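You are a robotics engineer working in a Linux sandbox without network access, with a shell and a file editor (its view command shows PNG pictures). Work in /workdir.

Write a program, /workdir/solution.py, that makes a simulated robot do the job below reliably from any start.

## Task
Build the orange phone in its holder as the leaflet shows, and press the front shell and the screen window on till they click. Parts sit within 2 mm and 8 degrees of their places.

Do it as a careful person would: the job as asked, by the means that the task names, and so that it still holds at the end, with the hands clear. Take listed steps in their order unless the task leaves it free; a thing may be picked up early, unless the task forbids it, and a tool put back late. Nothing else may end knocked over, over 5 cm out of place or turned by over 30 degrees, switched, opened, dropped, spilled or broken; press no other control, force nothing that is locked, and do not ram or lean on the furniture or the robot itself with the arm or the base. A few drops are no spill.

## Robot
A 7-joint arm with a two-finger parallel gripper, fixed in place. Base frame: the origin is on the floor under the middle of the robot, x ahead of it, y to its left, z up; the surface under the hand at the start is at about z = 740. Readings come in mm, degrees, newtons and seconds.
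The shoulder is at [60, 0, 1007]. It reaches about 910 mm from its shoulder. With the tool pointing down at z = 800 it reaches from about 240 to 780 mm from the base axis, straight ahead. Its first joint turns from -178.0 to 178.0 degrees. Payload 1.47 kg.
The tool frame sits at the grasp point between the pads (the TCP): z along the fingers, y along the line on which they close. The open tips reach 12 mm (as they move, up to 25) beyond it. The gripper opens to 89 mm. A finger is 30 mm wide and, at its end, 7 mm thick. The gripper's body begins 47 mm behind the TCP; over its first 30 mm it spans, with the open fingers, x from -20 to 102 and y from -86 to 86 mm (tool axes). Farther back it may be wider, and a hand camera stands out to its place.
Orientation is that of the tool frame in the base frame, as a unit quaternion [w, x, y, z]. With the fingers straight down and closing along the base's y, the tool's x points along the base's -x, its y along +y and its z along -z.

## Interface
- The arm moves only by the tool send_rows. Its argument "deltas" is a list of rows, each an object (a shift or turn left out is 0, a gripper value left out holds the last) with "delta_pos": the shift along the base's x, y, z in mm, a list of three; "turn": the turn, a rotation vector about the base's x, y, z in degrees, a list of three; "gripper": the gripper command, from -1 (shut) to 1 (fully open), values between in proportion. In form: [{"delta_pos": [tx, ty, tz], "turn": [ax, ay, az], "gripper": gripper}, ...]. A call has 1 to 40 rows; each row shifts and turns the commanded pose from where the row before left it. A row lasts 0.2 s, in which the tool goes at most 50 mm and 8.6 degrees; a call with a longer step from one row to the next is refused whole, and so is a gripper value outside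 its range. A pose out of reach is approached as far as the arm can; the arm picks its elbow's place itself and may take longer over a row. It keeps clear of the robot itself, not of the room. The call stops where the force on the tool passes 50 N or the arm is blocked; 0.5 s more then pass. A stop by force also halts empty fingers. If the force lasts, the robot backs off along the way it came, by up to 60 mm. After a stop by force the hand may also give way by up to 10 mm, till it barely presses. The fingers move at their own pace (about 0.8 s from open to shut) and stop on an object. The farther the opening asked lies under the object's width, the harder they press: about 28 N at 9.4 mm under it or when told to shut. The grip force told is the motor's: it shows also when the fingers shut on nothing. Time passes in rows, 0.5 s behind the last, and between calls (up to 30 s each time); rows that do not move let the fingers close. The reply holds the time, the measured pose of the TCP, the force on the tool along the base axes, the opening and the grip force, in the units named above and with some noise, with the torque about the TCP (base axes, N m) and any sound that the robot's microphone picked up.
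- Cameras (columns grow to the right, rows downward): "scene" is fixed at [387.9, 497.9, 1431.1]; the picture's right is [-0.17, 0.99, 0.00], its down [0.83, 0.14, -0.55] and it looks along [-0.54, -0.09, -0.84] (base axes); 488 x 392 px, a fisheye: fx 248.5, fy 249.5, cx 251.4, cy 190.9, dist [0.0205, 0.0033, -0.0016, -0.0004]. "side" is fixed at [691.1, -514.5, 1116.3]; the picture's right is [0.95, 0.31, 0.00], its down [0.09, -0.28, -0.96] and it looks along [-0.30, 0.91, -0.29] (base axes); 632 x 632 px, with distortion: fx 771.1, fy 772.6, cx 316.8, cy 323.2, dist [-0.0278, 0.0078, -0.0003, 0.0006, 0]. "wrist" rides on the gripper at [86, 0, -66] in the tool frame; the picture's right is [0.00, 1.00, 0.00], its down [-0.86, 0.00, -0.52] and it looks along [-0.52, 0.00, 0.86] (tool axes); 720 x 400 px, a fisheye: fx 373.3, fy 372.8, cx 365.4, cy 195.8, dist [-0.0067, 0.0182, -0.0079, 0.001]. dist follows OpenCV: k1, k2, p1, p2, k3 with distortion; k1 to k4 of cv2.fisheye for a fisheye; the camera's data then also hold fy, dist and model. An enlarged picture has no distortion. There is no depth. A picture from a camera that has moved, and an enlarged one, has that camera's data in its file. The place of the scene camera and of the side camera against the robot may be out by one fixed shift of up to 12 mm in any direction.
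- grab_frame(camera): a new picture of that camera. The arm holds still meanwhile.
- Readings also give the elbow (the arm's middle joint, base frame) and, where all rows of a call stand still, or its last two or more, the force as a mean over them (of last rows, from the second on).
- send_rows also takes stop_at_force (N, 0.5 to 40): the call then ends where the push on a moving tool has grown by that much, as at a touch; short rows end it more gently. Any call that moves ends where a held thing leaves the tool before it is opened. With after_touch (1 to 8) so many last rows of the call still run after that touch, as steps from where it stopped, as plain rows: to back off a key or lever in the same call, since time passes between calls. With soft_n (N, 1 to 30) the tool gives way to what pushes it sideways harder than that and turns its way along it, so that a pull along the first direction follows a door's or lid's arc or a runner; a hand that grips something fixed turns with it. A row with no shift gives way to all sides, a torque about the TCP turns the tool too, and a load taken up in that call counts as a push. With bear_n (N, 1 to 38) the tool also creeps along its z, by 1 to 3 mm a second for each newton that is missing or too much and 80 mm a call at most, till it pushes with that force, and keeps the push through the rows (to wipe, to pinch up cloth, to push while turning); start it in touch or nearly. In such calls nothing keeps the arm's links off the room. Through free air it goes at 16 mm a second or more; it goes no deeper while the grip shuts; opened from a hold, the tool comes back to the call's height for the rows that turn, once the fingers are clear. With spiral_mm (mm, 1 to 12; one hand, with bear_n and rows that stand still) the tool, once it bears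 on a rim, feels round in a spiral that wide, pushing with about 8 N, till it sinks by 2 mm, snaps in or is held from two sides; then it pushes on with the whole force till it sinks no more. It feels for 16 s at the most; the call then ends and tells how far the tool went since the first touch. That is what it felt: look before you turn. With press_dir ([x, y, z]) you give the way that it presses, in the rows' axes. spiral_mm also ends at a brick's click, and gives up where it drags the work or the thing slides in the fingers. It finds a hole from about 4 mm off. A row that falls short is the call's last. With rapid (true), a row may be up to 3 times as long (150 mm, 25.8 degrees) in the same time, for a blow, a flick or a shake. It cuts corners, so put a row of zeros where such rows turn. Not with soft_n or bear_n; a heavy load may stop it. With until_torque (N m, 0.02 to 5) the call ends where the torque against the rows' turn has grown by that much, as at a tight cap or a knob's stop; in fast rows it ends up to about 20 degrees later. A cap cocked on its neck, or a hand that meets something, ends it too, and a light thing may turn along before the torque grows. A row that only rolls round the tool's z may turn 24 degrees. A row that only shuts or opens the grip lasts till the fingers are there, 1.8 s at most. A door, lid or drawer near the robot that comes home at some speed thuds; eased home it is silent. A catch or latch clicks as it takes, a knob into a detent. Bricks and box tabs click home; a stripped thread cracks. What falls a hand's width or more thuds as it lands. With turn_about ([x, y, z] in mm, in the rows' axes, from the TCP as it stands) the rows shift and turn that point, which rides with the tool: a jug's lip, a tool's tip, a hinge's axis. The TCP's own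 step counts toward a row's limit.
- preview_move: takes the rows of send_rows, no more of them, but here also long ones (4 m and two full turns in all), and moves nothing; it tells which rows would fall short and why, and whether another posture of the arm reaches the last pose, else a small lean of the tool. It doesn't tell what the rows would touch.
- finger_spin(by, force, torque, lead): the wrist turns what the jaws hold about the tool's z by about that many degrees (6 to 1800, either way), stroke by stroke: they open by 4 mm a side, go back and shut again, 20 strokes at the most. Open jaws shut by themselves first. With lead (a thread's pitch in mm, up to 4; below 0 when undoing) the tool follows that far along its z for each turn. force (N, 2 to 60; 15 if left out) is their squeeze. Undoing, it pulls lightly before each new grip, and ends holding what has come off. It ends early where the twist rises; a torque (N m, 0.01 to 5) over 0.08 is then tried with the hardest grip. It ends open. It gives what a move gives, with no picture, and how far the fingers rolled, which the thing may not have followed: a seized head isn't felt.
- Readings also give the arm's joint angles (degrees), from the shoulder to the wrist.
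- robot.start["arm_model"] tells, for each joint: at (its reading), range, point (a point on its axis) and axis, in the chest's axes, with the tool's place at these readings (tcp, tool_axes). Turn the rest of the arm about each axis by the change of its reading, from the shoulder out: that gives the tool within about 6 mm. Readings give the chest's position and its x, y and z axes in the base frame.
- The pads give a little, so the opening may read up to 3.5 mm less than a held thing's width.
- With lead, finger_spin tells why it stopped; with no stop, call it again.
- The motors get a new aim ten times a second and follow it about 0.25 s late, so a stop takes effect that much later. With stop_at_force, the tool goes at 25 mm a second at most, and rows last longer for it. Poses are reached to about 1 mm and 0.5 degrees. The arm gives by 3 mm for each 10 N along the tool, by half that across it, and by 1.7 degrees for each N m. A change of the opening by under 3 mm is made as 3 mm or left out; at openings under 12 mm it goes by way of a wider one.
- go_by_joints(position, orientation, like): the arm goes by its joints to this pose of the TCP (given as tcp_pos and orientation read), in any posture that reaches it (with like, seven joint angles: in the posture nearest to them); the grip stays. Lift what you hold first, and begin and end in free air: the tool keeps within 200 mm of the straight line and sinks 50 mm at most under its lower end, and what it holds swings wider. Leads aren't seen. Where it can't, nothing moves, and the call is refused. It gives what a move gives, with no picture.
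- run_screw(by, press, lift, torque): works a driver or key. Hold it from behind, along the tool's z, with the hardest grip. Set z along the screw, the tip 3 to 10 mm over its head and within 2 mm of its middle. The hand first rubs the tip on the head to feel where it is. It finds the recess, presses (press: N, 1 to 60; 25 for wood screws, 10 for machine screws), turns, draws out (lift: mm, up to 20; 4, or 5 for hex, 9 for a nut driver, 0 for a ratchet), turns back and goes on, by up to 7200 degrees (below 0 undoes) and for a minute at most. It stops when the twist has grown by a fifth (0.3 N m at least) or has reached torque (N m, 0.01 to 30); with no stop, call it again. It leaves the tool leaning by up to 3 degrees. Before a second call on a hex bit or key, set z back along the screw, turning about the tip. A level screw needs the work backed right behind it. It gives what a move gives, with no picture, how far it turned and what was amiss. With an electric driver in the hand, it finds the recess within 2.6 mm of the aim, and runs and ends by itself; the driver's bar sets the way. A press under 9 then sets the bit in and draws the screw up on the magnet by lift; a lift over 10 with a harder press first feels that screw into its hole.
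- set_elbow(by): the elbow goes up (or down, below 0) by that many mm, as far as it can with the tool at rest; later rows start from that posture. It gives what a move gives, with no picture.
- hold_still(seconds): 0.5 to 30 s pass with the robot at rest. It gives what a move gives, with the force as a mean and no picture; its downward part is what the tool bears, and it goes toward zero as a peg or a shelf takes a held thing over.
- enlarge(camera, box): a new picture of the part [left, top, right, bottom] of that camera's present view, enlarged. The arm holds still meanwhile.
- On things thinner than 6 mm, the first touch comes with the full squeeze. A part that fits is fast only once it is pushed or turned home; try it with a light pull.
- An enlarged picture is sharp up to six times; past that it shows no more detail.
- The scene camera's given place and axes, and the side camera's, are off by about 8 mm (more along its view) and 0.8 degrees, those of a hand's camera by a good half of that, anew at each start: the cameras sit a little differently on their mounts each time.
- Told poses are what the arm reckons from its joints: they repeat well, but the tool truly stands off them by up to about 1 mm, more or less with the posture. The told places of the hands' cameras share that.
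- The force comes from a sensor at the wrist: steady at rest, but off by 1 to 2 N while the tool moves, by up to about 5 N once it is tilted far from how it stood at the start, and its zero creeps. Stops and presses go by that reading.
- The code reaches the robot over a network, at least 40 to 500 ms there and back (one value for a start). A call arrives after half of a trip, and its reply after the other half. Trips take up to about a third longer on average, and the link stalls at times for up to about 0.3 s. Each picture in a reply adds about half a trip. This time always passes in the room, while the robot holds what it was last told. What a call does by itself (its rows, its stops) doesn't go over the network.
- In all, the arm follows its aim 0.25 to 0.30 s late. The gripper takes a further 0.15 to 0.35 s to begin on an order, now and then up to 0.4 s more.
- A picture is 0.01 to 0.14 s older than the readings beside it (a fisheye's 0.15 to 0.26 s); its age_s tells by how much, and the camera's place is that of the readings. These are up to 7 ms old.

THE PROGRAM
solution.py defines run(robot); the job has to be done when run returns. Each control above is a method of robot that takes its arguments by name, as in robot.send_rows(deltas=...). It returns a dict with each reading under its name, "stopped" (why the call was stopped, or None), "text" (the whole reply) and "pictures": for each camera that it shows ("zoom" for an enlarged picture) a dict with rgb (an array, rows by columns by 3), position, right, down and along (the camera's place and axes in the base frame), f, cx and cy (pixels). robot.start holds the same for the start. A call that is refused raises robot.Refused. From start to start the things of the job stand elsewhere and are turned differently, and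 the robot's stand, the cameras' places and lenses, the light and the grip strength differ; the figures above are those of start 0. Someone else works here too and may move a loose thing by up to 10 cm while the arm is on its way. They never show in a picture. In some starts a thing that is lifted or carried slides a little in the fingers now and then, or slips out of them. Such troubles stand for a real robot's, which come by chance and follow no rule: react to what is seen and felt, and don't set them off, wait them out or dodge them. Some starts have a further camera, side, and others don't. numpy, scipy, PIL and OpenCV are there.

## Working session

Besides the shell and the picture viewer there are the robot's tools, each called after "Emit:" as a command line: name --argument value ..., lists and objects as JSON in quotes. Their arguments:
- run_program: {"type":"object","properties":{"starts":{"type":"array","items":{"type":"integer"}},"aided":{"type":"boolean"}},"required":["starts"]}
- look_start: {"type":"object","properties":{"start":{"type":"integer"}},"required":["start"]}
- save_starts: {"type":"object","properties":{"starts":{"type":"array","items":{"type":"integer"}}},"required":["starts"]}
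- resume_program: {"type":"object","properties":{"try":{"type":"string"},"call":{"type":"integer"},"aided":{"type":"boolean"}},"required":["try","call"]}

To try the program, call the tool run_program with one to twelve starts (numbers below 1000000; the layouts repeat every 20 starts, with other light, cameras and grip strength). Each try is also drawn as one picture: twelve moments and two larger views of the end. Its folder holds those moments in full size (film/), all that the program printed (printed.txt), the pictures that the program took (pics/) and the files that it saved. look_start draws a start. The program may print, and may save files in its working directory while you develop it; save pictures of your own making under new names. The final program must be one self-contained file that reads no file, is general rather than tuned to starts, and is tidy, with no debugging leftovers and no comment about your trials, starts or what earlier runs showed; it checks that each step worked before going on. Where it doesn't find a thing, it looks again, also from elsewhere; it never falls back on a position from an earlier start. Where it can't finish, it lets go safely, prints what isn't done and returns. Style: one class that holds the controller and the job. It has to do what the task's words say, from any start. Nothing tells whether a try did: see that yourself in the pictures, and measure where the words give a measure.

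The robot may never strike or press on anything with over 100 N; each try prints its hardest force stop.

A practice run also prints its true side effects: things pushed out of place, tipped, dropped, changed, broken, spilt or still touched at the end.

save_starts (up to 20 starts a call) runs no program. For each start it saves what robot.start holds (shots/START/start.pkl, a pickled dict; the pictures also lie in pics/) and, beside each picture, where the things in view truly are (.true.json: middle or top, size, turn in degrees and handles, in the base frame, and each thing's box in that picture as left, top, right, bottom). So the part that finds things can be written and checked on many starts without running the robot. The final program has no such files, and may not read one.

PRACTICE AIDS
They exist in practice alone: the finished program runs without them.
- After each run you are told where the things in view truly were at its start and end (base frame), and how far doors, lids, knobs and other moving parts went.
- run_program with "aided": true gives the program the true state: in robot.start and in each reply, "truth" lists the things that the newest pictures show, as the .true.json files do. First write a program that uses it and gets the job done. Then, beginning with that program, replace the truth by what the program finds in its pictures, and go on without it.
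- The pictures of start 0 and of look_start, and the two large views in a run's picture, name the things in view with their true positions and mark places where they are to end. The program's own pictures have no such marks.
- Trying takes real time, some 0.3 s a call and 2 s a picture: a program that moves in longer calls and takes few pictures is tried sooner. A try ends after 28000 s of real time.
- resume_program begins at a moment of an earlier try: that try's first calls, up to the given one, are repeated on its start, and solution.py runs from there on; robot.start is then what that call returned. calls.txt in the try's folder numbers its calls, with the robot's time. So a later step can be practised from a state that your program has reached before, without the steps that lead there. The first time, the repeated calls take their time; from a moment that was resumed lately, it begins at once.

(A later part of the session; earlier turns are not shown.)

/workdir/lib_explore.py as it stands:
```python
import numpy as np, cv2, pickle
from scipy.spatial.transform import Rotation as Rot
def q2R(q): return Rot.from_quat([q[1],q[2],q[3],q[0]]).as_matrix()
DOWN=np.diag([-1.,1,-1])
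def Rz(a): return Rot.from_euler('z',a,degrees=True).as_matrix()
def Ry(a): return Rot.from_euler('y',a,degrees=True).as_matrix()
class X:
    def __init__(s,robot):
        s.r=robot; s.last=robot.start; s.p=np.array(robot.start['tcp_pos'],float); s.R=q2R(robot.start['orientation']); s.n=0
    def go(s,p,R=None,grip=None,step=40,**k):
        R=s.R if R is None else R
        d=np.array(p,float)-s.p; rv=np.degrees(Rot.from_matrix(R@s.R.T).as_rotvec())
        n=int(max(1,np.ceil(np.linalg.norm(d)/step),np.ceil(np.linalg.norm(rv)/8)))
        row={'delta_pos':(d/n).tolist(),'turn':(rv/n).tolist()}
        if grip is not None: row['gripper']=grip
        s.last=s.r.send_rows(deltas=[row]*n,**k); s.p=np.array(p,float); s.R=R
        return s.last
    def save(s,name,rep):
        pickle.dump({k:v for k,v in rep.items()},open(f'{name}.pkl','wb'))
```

Emit:
run_program --starts '[5]' --aided true

```text
start 5: the program ran to its end; ended at 2 s after 5 calls; force stops 0; side effects: none; picture: runs/003_start5/film.png
truly, at the start (base frame, mm): rear housing middle [516.0, 71.0, 752.0], turned -92.0 degrees; phone cell middle [535.0, -254.0, 756.0], turned -91.0 degrees; ringer middle [538.0, -314.0, 756.0], turned -91.0 degrees; vibrator motor middle [403.0, -257.0, 756.0], turned -91.0 degrees; rear camera middle [402.0, -317.0, 756.0], turned -91.0 degrees; torch diode middle [353.0, -256.0, 756.0], turned -91.0 degrees; torch diode middle [352.0, -316.0, 756.0], turned -91.0 degrees; earphone connector middle [398.0, -377.0, 756.0], turned -91.0 degrees; aerial strip middle [459.0, -281.0, 756.0], turned -91.0 degrees; charging connector middle [350.0, -376.0, 756.0], turned -91.0 degrees; mouthpiece capsule middle [303.0, -256.0, 756.0], turned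 -91.0 degrees; main board middle [502.0, -380.0, 754.0], turned -91.0 degrees; phone screen middle [390.0, 76.0, 755.0], turned -92.0 degrees; earpiece middle [302.0, -316.0, 755.0], turned -91.0 degrees; call key strip middle [312.0, -13.0, 757.0], turned -92.0 degrees; number pad middle [313.0, 80.0, 757.0], turned -92.0 degrees
truly, at the end (base frame, mm): rear housing middle [516.0, 71.0, 752.0], turned -92.0 degrees; phone cell middle [535.0, -254.0, 756.0], turned -91.0 degrees; ringer middle [538.0, -314.0, 756.0], turned -91.0 degrees; vibrator motor middle [403.0, -257.0, 756.0], turned -91.0 degrees; rear camera middle [402.0, -317.0, 756.0], turned -91.0 degrees; torch diode middle [353.0, -256.0, 756.0], turned -91.0 degrees; torch diode middle [352.0, -316.0, 756.0], turned -91.0 degrees; earphone connector middle [398.0, -377.0, 756.0], turned -91.0 degrees; aerial strip middle [459.0, -281.0, 756.0], turned -91.0 degrees; charging connector middle [350.0, -376.0, 756.0], turned -91.0 degrees; mouthpiece capsule middle [303.0, -256.0, 756.0], turned -91.0 degrees; main board middle [502.0, -380.0, 754.0], turned -91.0 degrees; phone screen middle [390.0, 76.0, 755.0], turned -92.0 degrees; earpiece middle [302.0, -316.0, 755.0], turned -91.0 degrees; call key strip middle [312.0, -13.0, 757.0], turned -92.0 degrees; number pad middle [313.0, 80.0, 757.0], turned -92.0 degrees
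clock: 1.7
tcp_pos: [469.7, -164.5, 960.1]
orientation: [0.239, -0.002, 0.971, 0.002]
contact_force: [0.4, 0.4, -0.3]
torque: [-0.03, 0.02, -0.05]
opening: 88.9
grip_force: 0.1
joint angles: [-94.0, -41.8, 59.9, 142.0, 67.4, 56.3, 107.1]
elbow: [118.1, 172.0, 1243.1]
joints allow a turn about the tool's z of: [70.0, -360.0]
chest position: [-0.0, -0.0, 1007.0]
chest axes: [[1.0, 0.0, 0.0], [0.0, 1.0, 0.0], [0.0, 0.0, 1.0]]
dict_keys(['stopped', 'text', 'clock', 'tcp_pos', 'orientation', 'contact_force', 'torque', 'opening', 'grip_force', 'joint angles', 'elbow', "joints allow a turn about the tool's z of", 'chest position', 'chest axes', 'truth', 'pictures']) dict_keys([])
taken
1.13 times; it has an f, cx and cy of its own {'position': array([ 363. , -164.8,  978. ]), 'right': array([-0.0023,  1.    ,  0.0015]), 'down': array([ 5.168e-01, -2.000e-04,  8.562e-01]), 'along': array([ 0.8562,  0.0027, -0.5168]), 'f': 421.2, 'cx': 371.2, 'cy': 351.8, 'age_s': 0.177, 'rgb': (720, 720, 3)}
5.82 times; it has an f, cx and cy of its own {'position': array([ 363. , -164.7,  978. ]), 'right': array([-2.2e-03,  1.0e+00,  9.0e-04]), 'down': array([5.165e-01, 2.000e-04, 8.563e-01]), 'along': array([ 0.8563,  0.0023, -0.5165]), 'f': 2171.9, 'cx': 392.9, 'cy': 636.4, 'age_s': 0.204, 'rgb': (720, 720, 3)}
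1.75 times; it has an f, cx and cy of its own {'position': array([   2.9, -634.3, 1427.7]), 'right': array([ 0.7469, -0.665 ,  0.    ]), 'down': array([-0.4461, -0.5011, -0.7415]), 'along': array([ 0.4931,  0.5538, -0.6709]), 'f': 1289.8, 'cx': 62.1, 'cy': 462.1, 'age_s': 0.032, 'rgb': (632, 632, 3)}
```

```bash
cd /workdir; ls runs/003_start5 runs/003_start5/pics; cat runs/003_start5/calls.txt
```

```text
runs/003_start5:
calls.txt
film
film.png
leaf0.pkl
leaf1.pkl
leaf2.pkl
leaf3.pkl
pics
printed.txt
solution.py

runs/003_start5/pics:
000_scene.json
000_scene.png
000_side.json
000_side.png
000_wrist.json
000_wrist.png
002_wrist.json
002_wrist.png
003_zoom.json
003_zoom.png
004_zoom.json
004_zoom.png
005_zoom.json
005_zoom.png
1 1.7 s send_rows
2 1.7 s grab_frame
3 1.9 s enlarge
4 2.0 s enlarge
5 2.2 s enlarge
```

View /workdir/runs/003_start5/pics/003_zoom.png

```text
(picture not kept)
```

View /workdir/runs/003_start5/pics/004_zoom.png

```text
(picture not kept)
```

```bash
cd /workdir; cat >> lib_explore.py <<'E'
def proj(p,P):
    d=np.atleast_2d(P)-p['position']; x=d@p['right']; y=d@p['down']; z=d@p['along']
    if p.get('model')=='fisheye':
        r=np.hypot(x,y); t=np.arctan2(r,z); k=p['dist']; td=t*(1+k[0]*t**2+k[1]*t**4+k[2]*t**6+k[3]*t**8); s=td/np.maximum(r,1e-9)
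        return np.c_[p['cx']+p['f']*x*s,p['cy']+p['fy']*y*s]
    return np.c_[p['cx']+p['f']*x/z,p['cy']+p['f']*y/z]
CAMP=np.array([86,0,-66.]); 
def nadir(yaw): return Rz(yaw)@Ry(31)@DOWN
E
cat lib_explore.py > solution.py; cat >> solution.py <<'E'
def run(robot):
    x=X(robot)
    r=x.go([440,-175,985],Ry(-17)@DOWN)
    r=robot.grab_frame(camera='wrist'); x.save('leaf',r)
    for j,v in enumerate([130,220,310]):
        for i,u in enumerate([190,280,370,460,550]):
            r=robot.enlarge(camera='wrist',box=[u-60,v-60,u+60,v+60]); x.save(f'leafA_{j}_{i}',r)
    R=nadir(0)
    for name,c in dict(hous=(516,71),shell=(510,-20),holder=(470,-130),board=(502,-380),cell=(520,-280),small=(350,-316),scr=(350,76),win=(350,-13)).items():
        cam=np.array([c[0],c[1],755+200.])
        r=x.go(cam-R@CAMP,R); print(name,r['tcp_pos'],r['joint angles'])
        r=robot.grab_frame(camera='wrist'); x.save('w_'+name,r)
        r=robot.enlarge(camera='wrist',box=[365-150,196-150,365+150,196+150]); x.save('z_'+name,r); print(r['text'])
        for k,v in enumerate([126,196,266]):
            r=robot.enlarge(camera='wrist',box=[365-62,v-62,365+62,v+62]); x.save(f'zz_{name}_{k}',r)
    for box in ([300,-60,420,60],[300,0,420,10],[0,0,120,120],[350,190,380,220]):
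        try:
            r=robot.enlarge(camera='wrist',box=box); print(box,r['text'],{k:(v if k!='rgb' else v.shape) for k,v in r['pictures']['zoom'].items()})
        except robot.Refused as e: print(box,e)
E
```

```text
(no output)
```

Emit:
run_program --starts '[5]' --aided true

```text
start 5: the program ran to its end; ended at 26 s after 69 calls; force stops 0; side effects: none; picture: runs/004_start5/film.png
truly, at the start (base frame, mm): rear housing middle [516.0, 71.0, 752.0], turned -92.0 degrees; phone cell middle [535.0, -254.0, 756.0], turned -91.0 degrees; ringer middle [538.0, -314.0, 756.0], turned -91.0 degrees; vibrator motor middle [403.0, -257.0, 756.0], turned -91.0 degrees; rear camera middle [402.0, -317.0, 756.0], turned -91.0 degrees; torch diode middle [353.0, -256.0, 756.0], turned -91.0 degrees; torch diode middle [352.0, -316.0, 756.0], turned -91.0 degrees; earphone connector middle [398.0, -377.0, 756.0], turned -91.0 degrees; aerial strip middle [459.0, -281.0, 756.0], turned -91.0 degrees; charging connector middle [350.0, -376.0, 756.0], turned -91.0 degrees; mouthpiece capsule middle [303.0, -256.0, 756.0], turned -91.0 degrees; main board middle [502.0, -380.0, 754.0], turned -91.0 degrees; phone screen middle [390.0, 76.0, 755.0], turned -92.0 degrees; earpiece middle [302.0, -316.0, 755.0], turned -91.0 degrees; call key strip middle [312.0, -13.0, 757.0], turned -92.0 degrees; number pad middle [313.0, 80.0, 757.0], turned -92.0 degrees
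truly, at the end (base frame, mm): rear housing middle [516.0, 71.0, 752.0], turned -92.0 degrees; phone cell middle [535.0, -254.0, 756.0], turned -91.0 degrees; ringer middle [538.0, -314.0, 756.0], turned -91.0 degrees; vibrator motor middle [403.0, -257.0, 756.0], turned -91.0 degrees; rear camera middle [402.0, -317.0, 756.0], turned -91.0 degrees; torch diode middle [353.0, -256.0, 756.0], turned -91.0 degrees; torch diode middle [352.0, -316.0, 756.0], turned -91.0 degrees; earphone connector middle [398.0, -377.0, 756.0], turned -91.0 degrees; aerial strip middle [459.0, -281.0, 756.0], turned -91.0 degrees; charging connector middle [350.0, -376.0, 756.0], turned -91.0 degrees; mouthpiece capsule middle [303.0, -256.0, 756.0], turned -91.0 degrees; main board middle [502.0, -380.0, 754.0], turned -91.0 degrees; phone screen middle [390.0, 76.0, 755.0], turned -92.0 degrees; earpiece middle [302.0, -316.0, 755.0], turned -91.0 degrees; call key strip middle [312.0, -13.0, 757.0], turned -92.0 degrees; number pad middle [313.0, 80.0, 757.0], turned -92.0 degrees
hous [555.7, 71.1, 853.5] [-133.5, -60.2, 113.2, 77.2, 44.1, 106.2, 159.3]
2.13 times; it has an f, cx and cy of its own
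shell [549.5, -19.0, 853.9] [-138.7, -60.8, 110.2, 80.8, 41.6, 104.1, 149.3]
2.13 times; it has an f, cx and cy of its own
holder [510.0, -129.1, 853.6] [-143.4, -59.8, 107.1, 89.8, 37.3, 98.0, 136.8]
2.13 times; it has an f, cx and cy of its own
board [533.2, -311.5, 853.7] [-175.5, -80.6, 92.1, 55.8, 55.3, 112.1, 122.9]
2.13 times; it has an f, cx and cy of its own
cell [551.0, -212.7, 854.5] [-160.8, -79.8, 91.2, 66.0, 55.9, 113.4, 127.5]
2.13 times; it has an f, cx and cy of its own
small [381.3, -247.5, 854.3] [-143.1, -82.4, 84.9, 110.0, 51.1, 100.3, 103.1]
2.13 times; it has an f, cx and cy of its own
scr [381.1, 142.3, 853.9] [-92.5, -85.2, 79.4, 116.2, 63.1, 123.6, 143.9]
2.13 times; it has an f, cx and cy of its own
win [381.5, 54.3, 853.5] [-99.8, -85.1, 79.8, 120.6, 57.8, 118.5, 131.7]
2.13 times; it has an f, cx and cy of its own
[300, -60, 420, 60] -60 is not a number from 0 to 400
[300, 0, 420, 10] 5.38 times; it has an f, cx and cy of its own {'position': array([341.4,  54.9, 953.7]), 'right': array([ 2.4e-03,  1.0e+00, -3.0e-04]), 'down': array([ 1.    , -0.0024,  0.0014]), 'along': array([ 1.4e-03, -3.0e-04, -1.0e+00]), 'f': 2009.4, 'cx': 393.1, 'cy': 1496.4, 'age_s': 0.182, 'rgb': (720, 720, 3)}
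[0, 0, 120, 120] 2.01 times; it has an f, cx and cy of its own {'position': array([341.4,  54.9, 953.7]), 'right': array([ 2.4e-03,  1.0e+00, -4.0e-04]), 'down': array([ 1.    , -0.0024,  0.0014]), 'along': array([ 1.4e-03, -4.0e-04, -1.0e+00]), 'f': 749.9, 'cx': 1308.8, 'cy': 802.3, 'age_s': 0.189, 'rgb': (720, 720, 3)}
[350, 190, 380, 220] 7.20 times; it has an f, cx and cy of its own {'position': array([341.4,  54.9, 953.7]), 'right': array([ 2.4e-03,  1.0e+00, -4.0e-04]), 'down': array([ 1.    , -0.0024,  0.0013]), 'along': array([ 1.3e-03, -4.0e-04, -1.0e+00]), 'f': 2685.9, 'cx': 362.9, 'cy': 293.3, 'age_s': 0.186, 'rgb': (720, 720, 3)}
```

```bash
cd /workdir; cat > mos.py <<'E'
import pickle,numpy as np,cv2
d='runs/004_start5/'
F=2000; W,H=3600,2200; cx,cy=1800,900
acc=np.zeros((H,W,3),np.uint8)
for j in range(3):
  for i in [0,4,1,3,2]:
    p=pickle.load(open(d+f'leafA_{j}_{i}.pkl','rb'))['pictures']['zoom']
    s=F/p['f']; M=np.array([[s,0,cx-s*p['cx']],[0,s,cy-s*p['cy']]])
    im=cv2.warpAffine(p['rgb'][:,:,::-1],M,(W,H),flags=cv2.INTER_CUBIC); m=cv2.warpAffine(np.ones((720,720),np.uint8),M,(W,H),flags=cv2.INTER_NEAREST)
    m=cv2.erode(m,np.ones((5,5)))
    acc[m>0]=im[m>0]
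acc=acc[::-1,::-1]
cv2.imwrite('v/leaf.png',acc); cv2.imwrite('v/leaf_s.png',cv2.resize(acc,None,fx=.4,fy=.4,interpolation=cv2.INTER_AREA))
E
python3 mos.py
```

```text
(no output)
```

View /workdir/v/leaf_s.png

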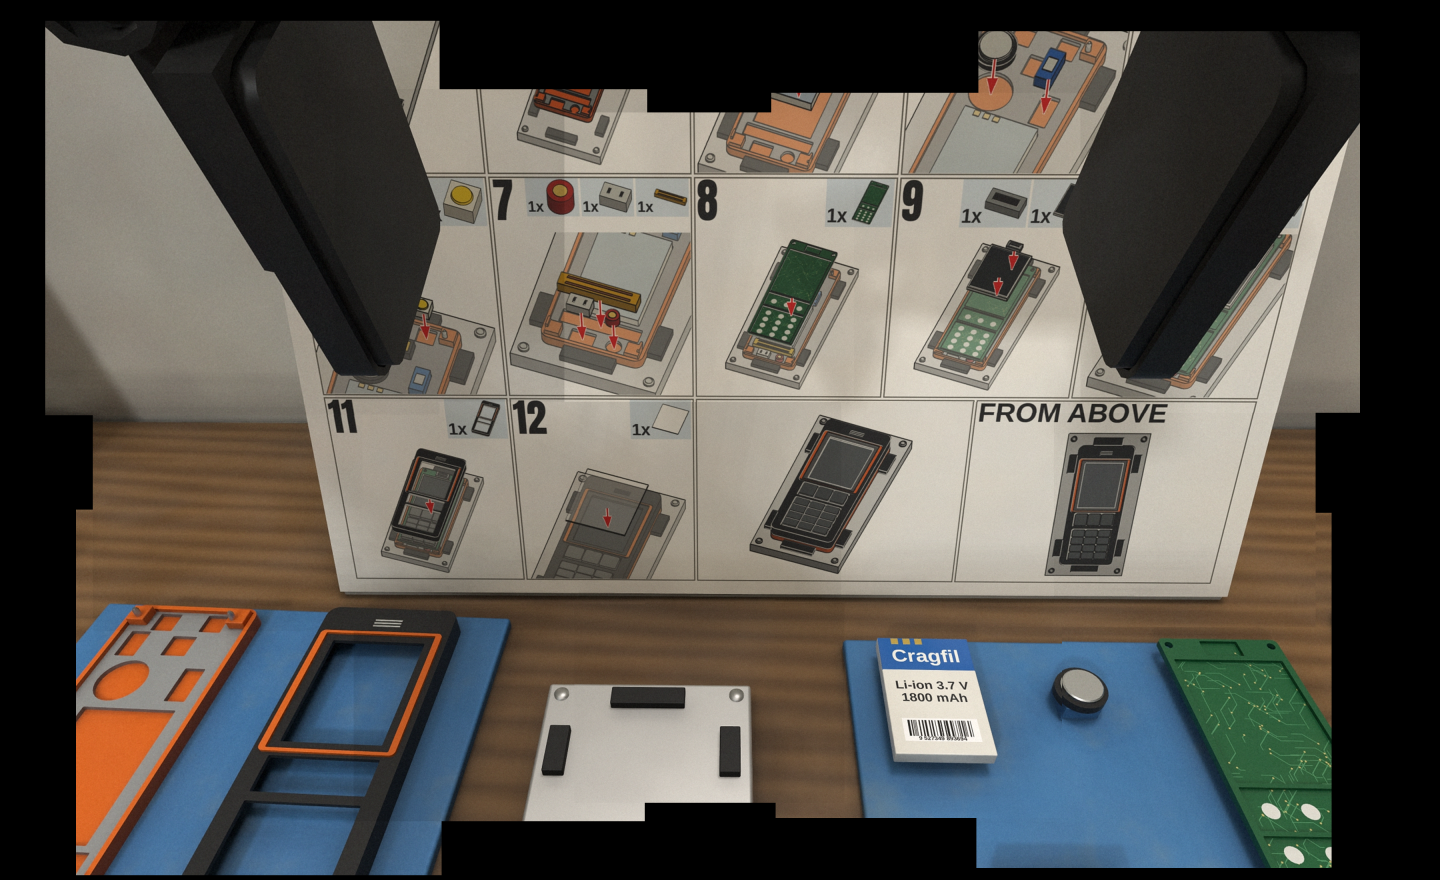

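```bash
cd /workdir; cat > mos2.py <<'E'
import pickle,numpy as np,cv2,sys
d='runs/004_start5/'
outs=[]
for name in ['hous','shell','holder','board','cell','small','scr','win']:
  F=2000; W,H=760,1560; cx,cy=380,780
  acc=np.zeros((H,W,3),np.uint8)
  for k in [0,2,1]:
    p=pickle.load(open(d+f'zz_{name}_{k}.pkl','rb'))['pictures']['zoom']
    s=F/p['f']; M=np.array([[s,0,cx-s*p['cx']],[0,s,cy-s*p['cy']]])
    im=cv2.warpAffine(p['rgb'][:,:,::-1],M,(W,H),flags=cv2.INTER_CUBIC); m=cv2.warpAffine(np.ones((720,720),np.uint8),M,(W,H),flags=cv2.INTER_NEAREST)
    m=cv2.erode(m,np.ones((5,5)))
    acc[m>0]=im[m>0]
  outs.append(acc[::-1,::-1])
cv2.imwrite('v/a.png',np.hstack(outs[:2]));
z=[pickle.load(open(d+f'z_{name}.pkl','rb'))['pictures']['zoom']['rgb'][::-1,::-1,::-1] for name in ['holder','board','cell','small','scr','win']]
cv2.imwrite('v/b.png',np.vstack([np.hstack(z[:3]),np.hstack(z[3:])]))
E
python3 mos2.py
```

```text
(no output)
```

View /workdir/v/a.png

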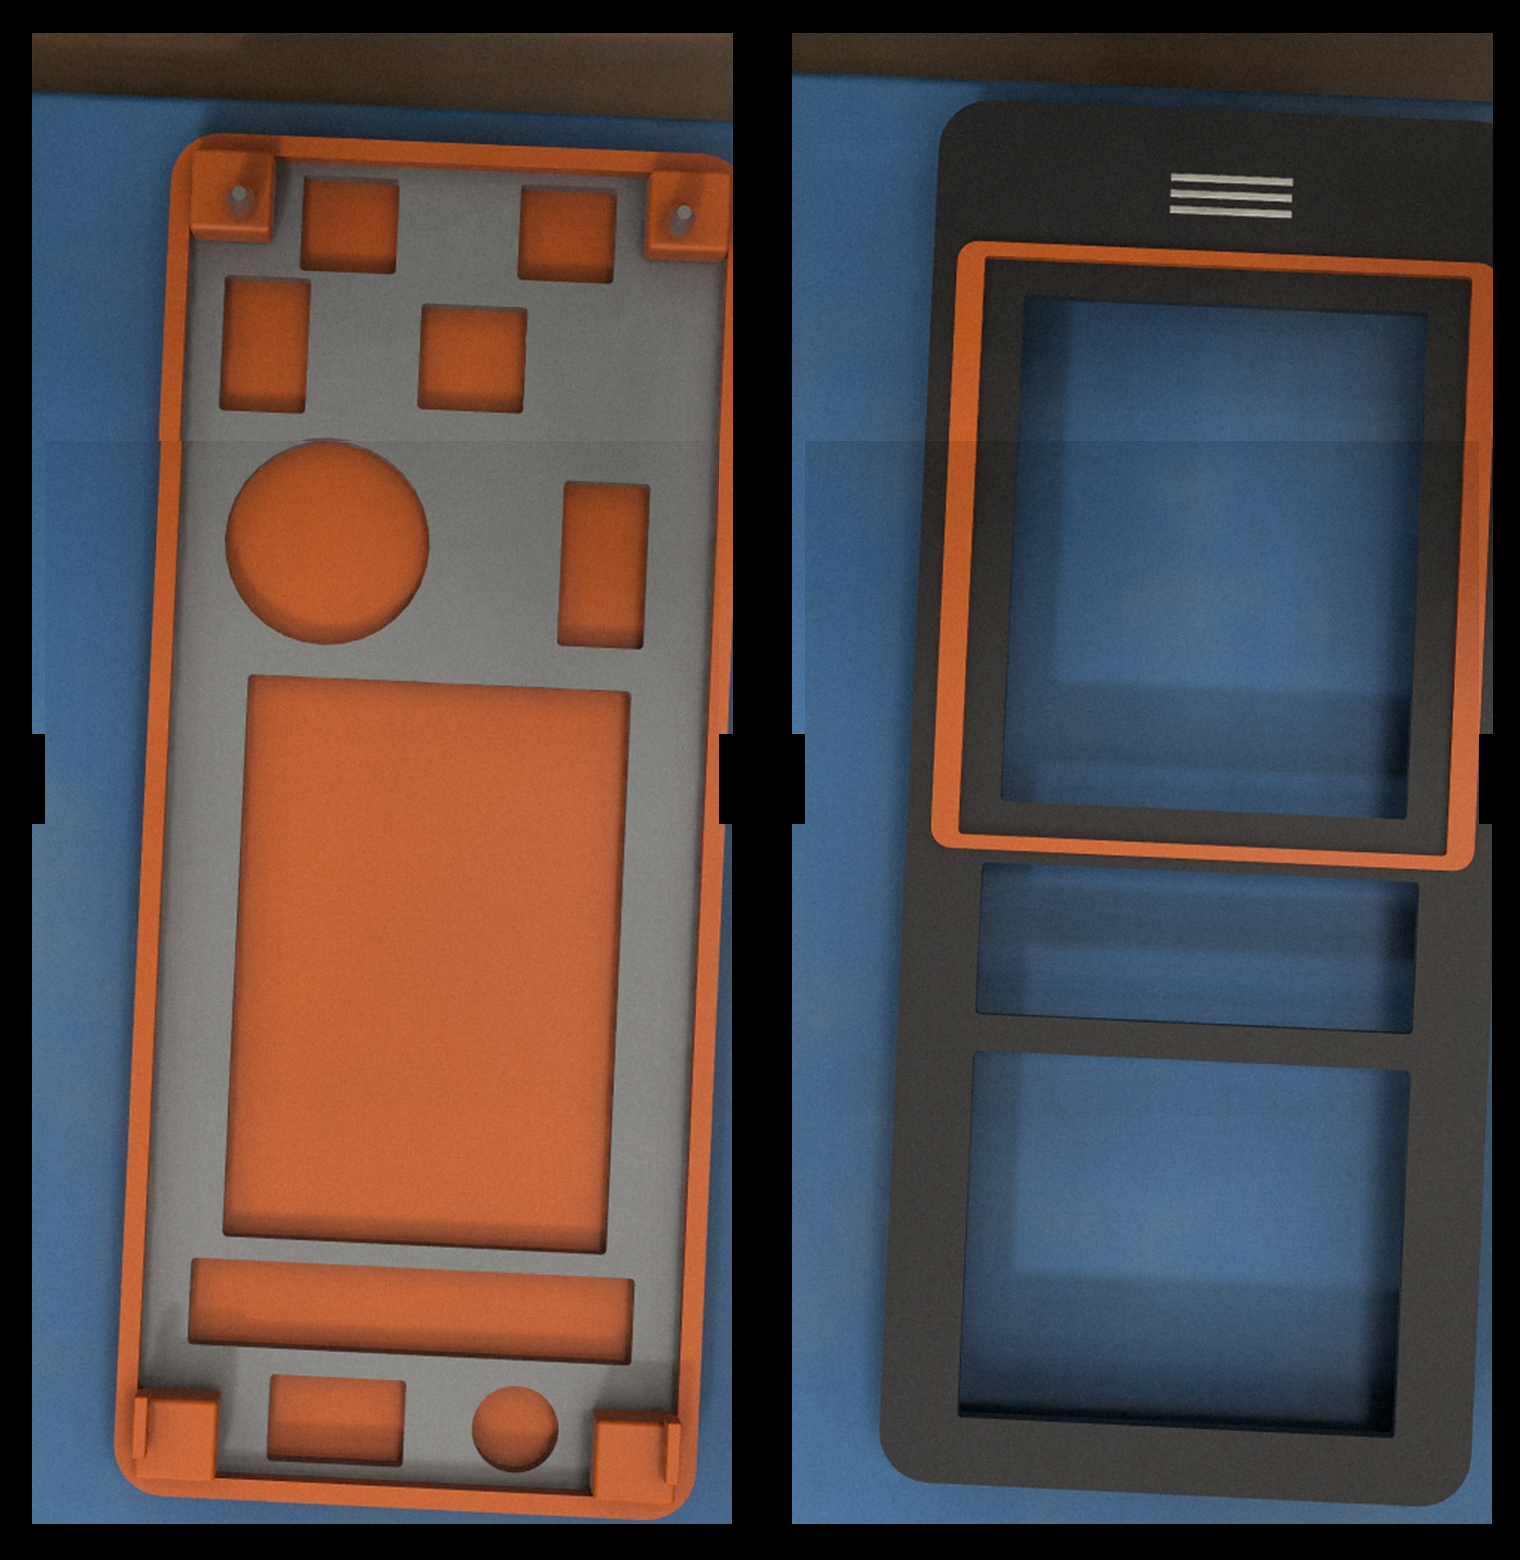

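View /workdir/v/b.png

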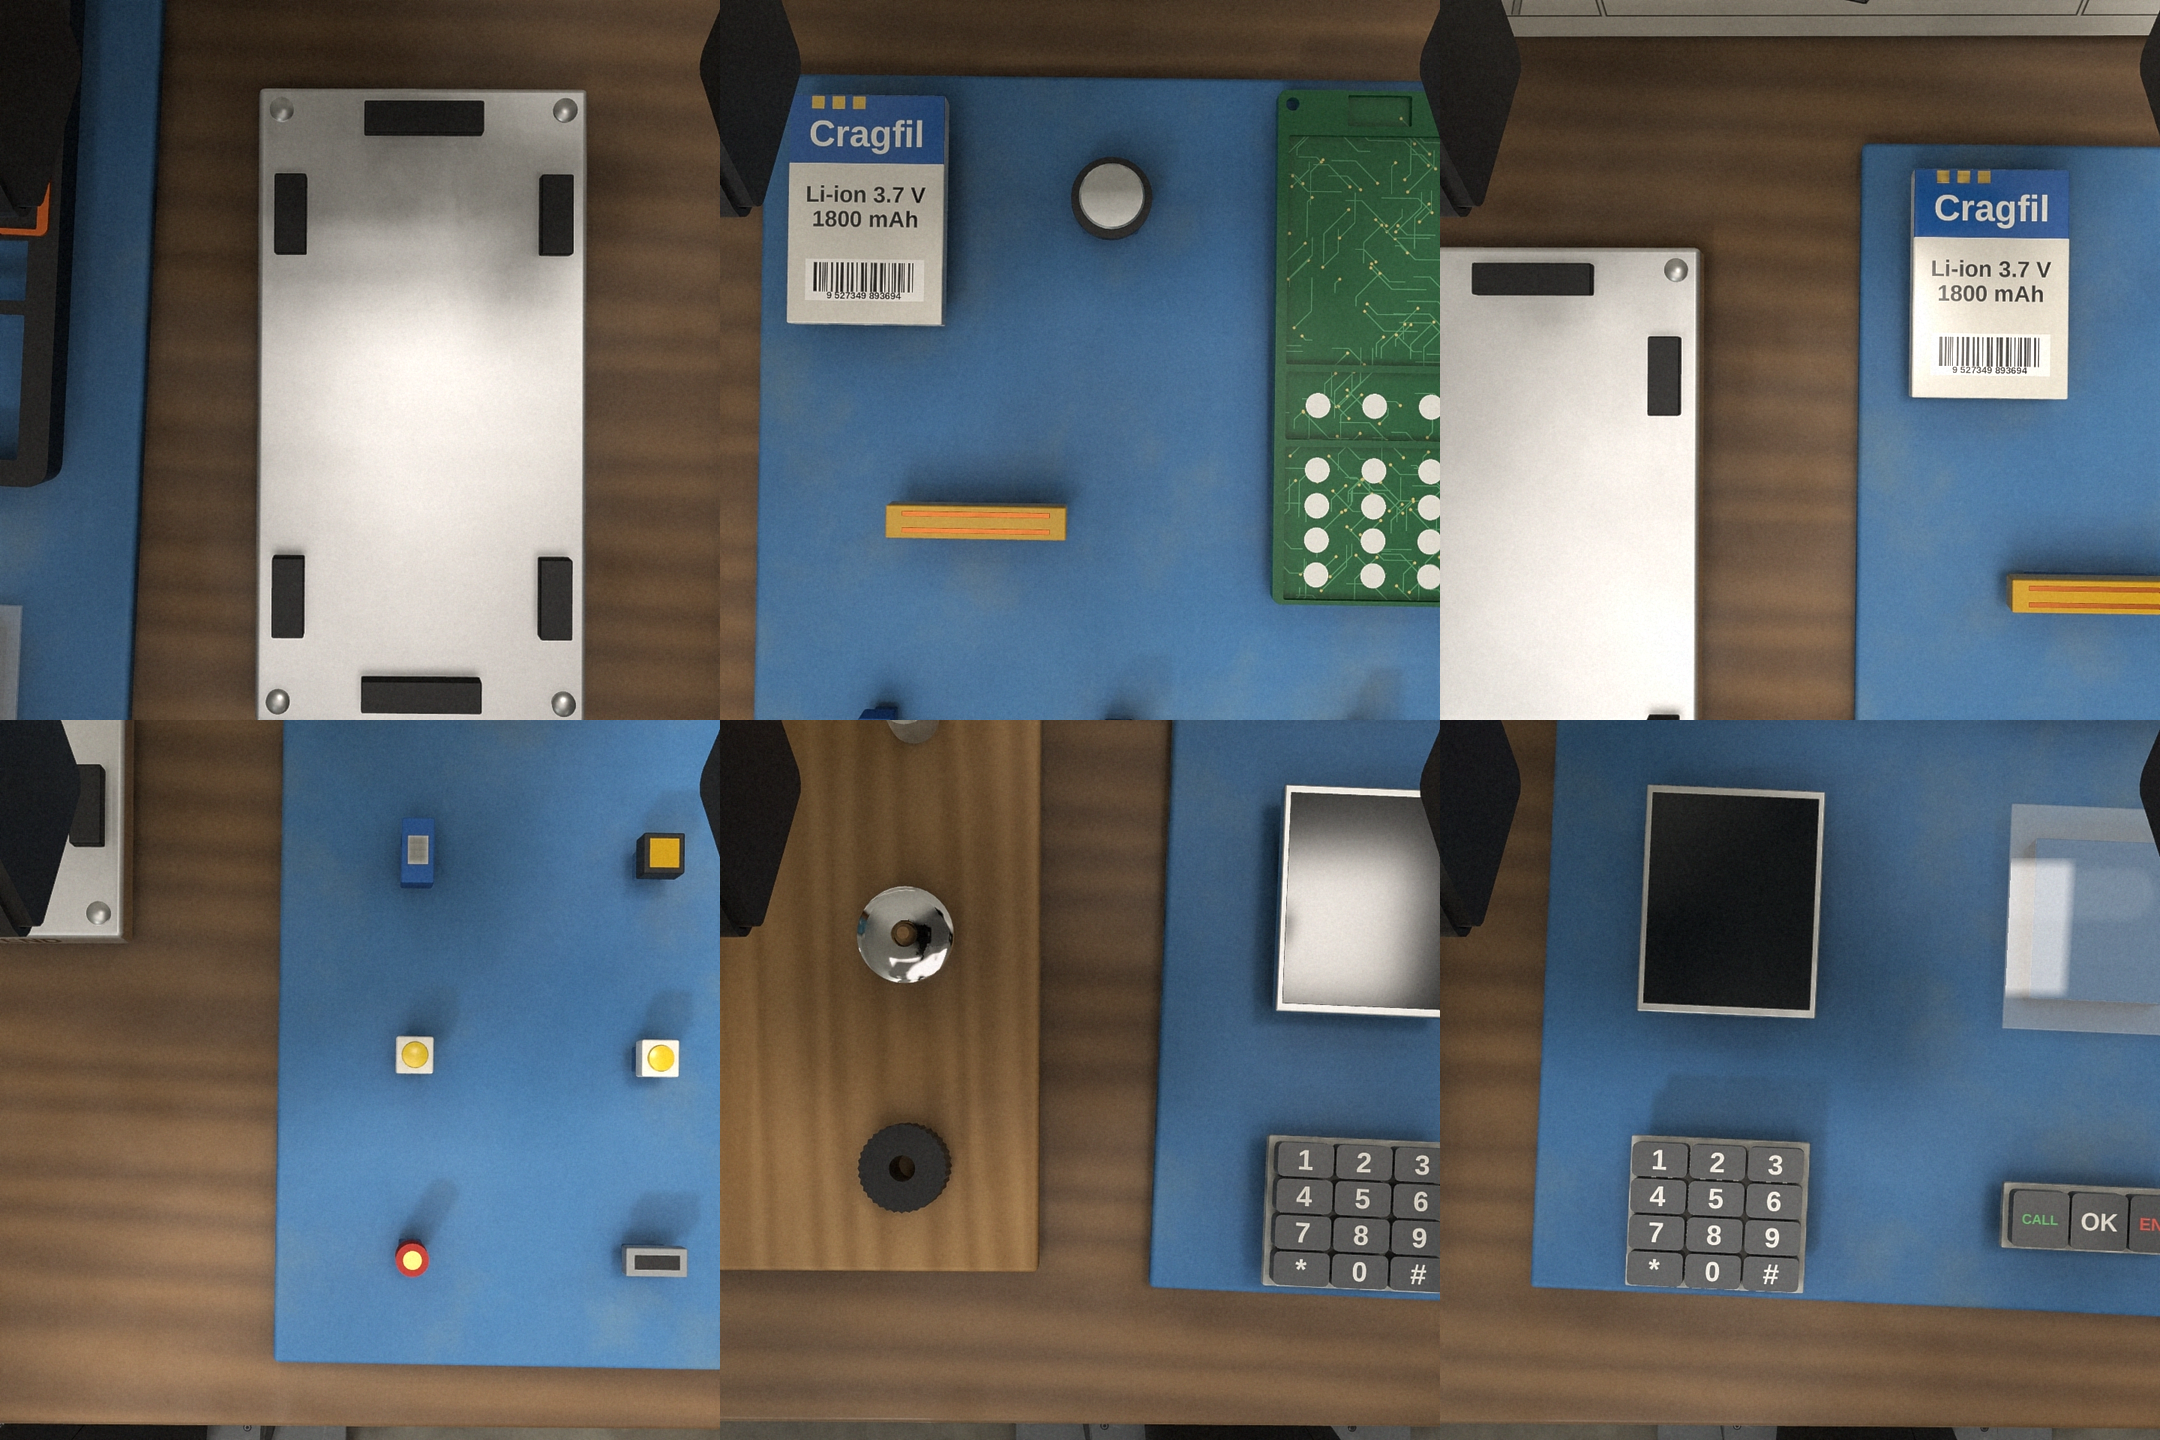

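```bash
cd /workdir; python3 - <<'E'
s=open('lib_explore.py').read()
s=s.replace("s.p=np.array(p,float); s.R=R\n","s.p=np.array(p,float); s.R=R\n        if np.linalg.norm(s.p-s.last['tcp_pos'])>3: print('short',p,s.last['text']); s.p=np.array(s.last['tcp_pos']); s.R=q2R(s.last['orientation'])\n")
s+='''
def shot(x,name,P,half):
    w=x.r.grab_frame(camera='wrist')['pictures']['wrist']
    P=np.array(P,float); c=proj(w,P)[0]; h=half/np.linalg.norm(P-w['position'])*w['f']
    box=[max(0,c[0]-h),max(0,c[1]-h),min(720,c[0]+h),min(400,c[1]+h)]
    r=x.r.enlarge(camera='wrist',box=[float(b) for b in box]); x.save(name,r); return r
'''
open('lib_explore.py','w').write(s)
E
cat lib_explore.py > solution.py; cat >> solution.py <<'E'
def run(robot):
    x=X(robot)
    r=x.go([450,-175,1030],Ry(-36)@DOWN,grip=-1)
    r=robot.grab_frame(camera='wrist'); x.save('leaf',r)
    for j,v in enumerate([60,140,220,280]):
        for i,u in enumerate([190,280,370,460,550]):
            r=robot.enlarge(camera='wrist',box=[u-60,v-60,u+60,v+60]); x.save(f'leafA_{j}_{i}',r)
    R=Ry(-25)@DOWN
    x.go([400,-100,950],R,grip=1)
    look=R@np.array([-.52,0,.86])
    for name,c,h in [('hous',(450,71,752),40),('hous2',(570,71,752),40),('shell',(450,-20,752),40),('shell2',(560,-20,752),40),('scr',(390,76,752),40),('win',(390,-13,752),40),('num',(313,80,752),35),('call',(312,-13,752),35),
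        ('holder',(400,-135,750),50),('holder2',(530,-135,750),50),('cell',(535,-254,753),35),('ringer',(538,-314,753),25),('aerial',(459,-281,753),30),('mic',(303,-256,753),20),('ear',(302,-316,753),20),('led',(353,-256,753),20),('chg',(350,-376,753),20),('jack',(398,-377,753),20),('cam',(402,-317,753),20),('vib',(403,-257,753),20),('board',(450,-380,753),35),('board2',(550,-380,753),35)]:
        cam=np.array(c)-look*150
        r=x.go(cam-R@CAMP,R); print(name,r['tcp_pos'],r['joint angles'])
        shot(x,'o_'+name,c,h)
E
```

```text
(no output)
```

Emit:
run_program --starts '[5]'

```text
start 5: the program ran to its end; ended at 46 s after 89 calls; force stops 0; side effects: none; picture: runs/005_start5/film.png
truly, at the start (base frame, mm): rear housing middle [516.0, 71.0, 752.0], turned -92.0 degrees; phone cell middle [535.0, -254.0, 756.0], turned -91.0 degrees; ringer middle [538.0, -314.0, 756.0], turned -91.0 degrees; vibrator motor middle [403.0, -257.0, 756.0], turned -91.0 degrees; rear camera middle [402.0, -317.0, 756.0], turned -91.0 degrees; torch diode middle [353.0, -256.0, 756.0], turned -91.0 degrees; torch diode middle [352.0, -316.0, 756.0], turned -91.0 degrees; earphone connector middle [398.0, -377.0, 756.0], turned -91.0 degrees; aerial strip middle [459.0, -281.0, 756.0], turned -91.0 degrees; charging connector middle [350.0, -376.0, 756.0], turned -91.0 degrees; mouthpiece capsule middle [303.0, -256.0, 756.0], turned -91.0 degrees; main board middle [502.0, -380.0, 754.0], turned -91.0 degrees; phone screen middle [390.0, 76.0, 755.0], turned -92.0 degrees; earpiece middle [302.0, -316.0, 755.0], turned -91.0 degrees; call key strip middle [312.0, -13.0, 757.0], turned -92.0 degrees; number pad middle [313.0, 80.0, 757.0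], turned -92.0 degrees
truly, at the end (base frame, mm): rear housing middle [516.0, 71.0, 752.0], turned -92.0 degrees; phone cell middle [535.0, -254.0, 756.0], turned -91.0 degrees; ringer middle [538.0, -314.0, 756.0], turned -91.0 degrees; vibrator motor middle [403.0, -257.0, 756.0], turned -91.0 degrees; rear camera middle [402.0, -317.0, 756.0], turned -91.0 degrees; torch diode middle [353.0, -256.0, 756.0], turned -91.0 degrees; torch diode middle [352.0, -316.0, 756.0], turned -91.0 degrees; earphone connector middle [398.0, -377.0, 756.0], turned -91.0 degrees; aerial strip middle [459.0, -281.0, 756.0], turned -91.0 degrees; charging connector middle [350.0, -376.0, 756.0], turned -91.0 degrees; mouthpiece capsule middle [303.0, -256.0, 756.0], turned -91.0 degrees; main board middle [502.0, -380.0, 754.0], turned -91.0 degrees; phone screen middle [390.0, 76.0, 755.0], turned -92.0 degrees; earpiece middle [302.0, -316.0, 755.0], turned -91.0 degrees; call key strip middle [312.0, -13.0, 757.0], turned -92.0 degrees; number pad middle [313.0, 80.0, 757.0], turned -92.0 degrees
43.8, 812.6] [-62.1, -43.3, 86.6, 159.0, 94.3, 29.9, 124.3]
win [370.3, -13.3, 812.6] [-21.3, -19.1, 39.3, 170.6, 87.0, 4.1, 112.7]
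short [293.62551181  80.         812.47833668] clock: 18.3
tcp_pos: [367.9, -9.8, 812.1]
orientation: [0.217, -0.002, 0.976, 0.001]
contact_force: [0.3, 0.0, -0.2]
torque: [0.0, 0.04, -0.04]
opening: 88.9
grip_force: 0.0
joint angles: [-20.8, -19.7, 40.2, 171.1, 86.6, 4.1, 114.5]
elbow: [14.9, 52.8, 1296.0]
out of reach, approached as far as the arm can: row 1 (row 1: the arm would meet the robot's body; short by 25.0 mm and 0.0 degrees)
joints allow a turn about the tool's z of: [20.0, -190.0]
chest position: [-0.0, -0.0, 1007.0]
chest axes: [[1.0, 0.0, 0.0], [0.0, 1.0, 0.0], [0.0, 0.0, 1.0]]
num [367.9, -9.8, 812.1] [-20.8, -19.7, 40.2, 171.1, 86.6, 4.1, 114.5]
short [292.62551181 -13.         812.47833668] clock: 19.4
tcp_pos: [367.9, -9.9, 812.1]
orientation: [0.217, -0.002, 0.976, 0.001]
contact_force: [0.2, -0.1, -0.1]
torque: [0.01, 0.02, -0.03]
opening: 88.9
grip_force: 0.1
joint angles: [-20.8, -19.7, 40.2, 171.1, 86.6, 4.1, 114.5]
elbow: [14.9, 52.8, 1296.0]
out of reach, approached as far as the arm can: row 1 (row 1: the arm would meet the robot's body; short by 38.0 mm and 0.0 degrees)
joints allow a turn about the tool's z of: [20.0, -190.0]
chest position: [-0.0, -0.0, 1007.0]
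chest axes: [[1.0, 0.0, 0.0], [0.0, 1.0, 0.0], [0.0, 0.0, 1.0]]
call [367.9, -9.9, 812.1] [-20.8, -19.7, 40.2, 171.1, 86.6, 4.1, 114.5]
holder [381.2, -133.5, 810.9] [-36.3, -11.1, 21.3, 163.5, 76.7, 10.4, 91.3]
holder2 [510.4, -134.7, 811.3] [-31.1, 8.9, 18.9, 144.7, 47.0, 3.6, 120.8]
cell [515.1, -253.4, 813.6] [-43.1, 15.6, 14.4, 133.1, 40.5, 13.1, 112.1]
ringer [518.4, -313.5, 814.8] [-45.8, 20.5, 10.5, 124.8, 37.5, 18.3, 109.4]
aerial [439.9, -281.0, 814.2] [-51.3, 8.9, 14.3, 140.4, 50.5, 16.6, 95.7]
mic [283.5, -255.9, 814.5] [-59.0, -12.2, 5.8, 162.2, 57.7, 25.1, 74.9]
ear [283.1, -316.6, 813.7] [-62.3, -2.5, 1.9, 151.8, 52.4, 27.8, 73.3]
led [333.9, -255.6, 814.4] [-54.0, -6.3, 9.2, 156.9, 59.9, 21.1, 80.3]
chg [331.2, -375.2, 814.2] [-60.0, 9.0, 1.0, 137.7, 48.7, 28.6, 78.8]
jack [377.9, -377.2, 814.5] [-61.4, 12.9, 7.7, 133.1, 45.7, 26.0, 86.0]
cam [382.8, -317.7, 813.8] [-57.8, 6.6, 10.7, 142.2, 51.7, 21.7, 85.9]
vib [383.2, -257.3, 813.4] [-53.3, 0.1, 14.4, 150.6, 59.3, 17.8, 86.0]
board [431.0, -379.7, 814.3] [-55.1, 18.0, 6.5, 126.6, 43.0, 24.8, 93.2]
board2 [530.8, -380.7, 814.7] [-47.0, 28.0, 6.0, 112.2, 33.9, 24.8, 109.1]
```

```bash
cd /workdir; sed -i "s#runs/004_start5/#runs/005_start5/#; s/for j in range(3)/for j in [3,0,2,1]/; s/W,H=3600,2200; cx,cy=1800,900/W,H=3600,2400; cx,cy=1800,1300/" mos.py; python3 mos.py; python3 - <<'E'
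import pickle,numpy as np,cv2
d='runs/005_start5/'
def g(n,s=480): 
    im=cv2.resize(pickle.load(open(d+f'o_{n}.pkl','rb'))['pictures']['zoom']['rgb'][::-1,::-1,::-1],(s,s),interpolation=cv2.INTER_AREA); cv2.putText(im,n,(5,20),0,.7,(0,255,255),2); return im
a=[g(n,600) for n in ['hous','hous2','shell','shell2','scr','win']]
cv2.imwrite('v/a.png',np.vstack([np.hstack(a[:3]),np.hstack(a[3:])]))
a=[g(n,400) for n in ['holder','holder2','cell','ringer','aerial','mic','ear','led','chg','jack','cam','vib','board','board2','num','call']]
cv2.imwrite('v/b.png',np.vstack([np.hstack(a[i*4:i*4+4]) for i in range(4)]))
E
```

```text
(no output)
```

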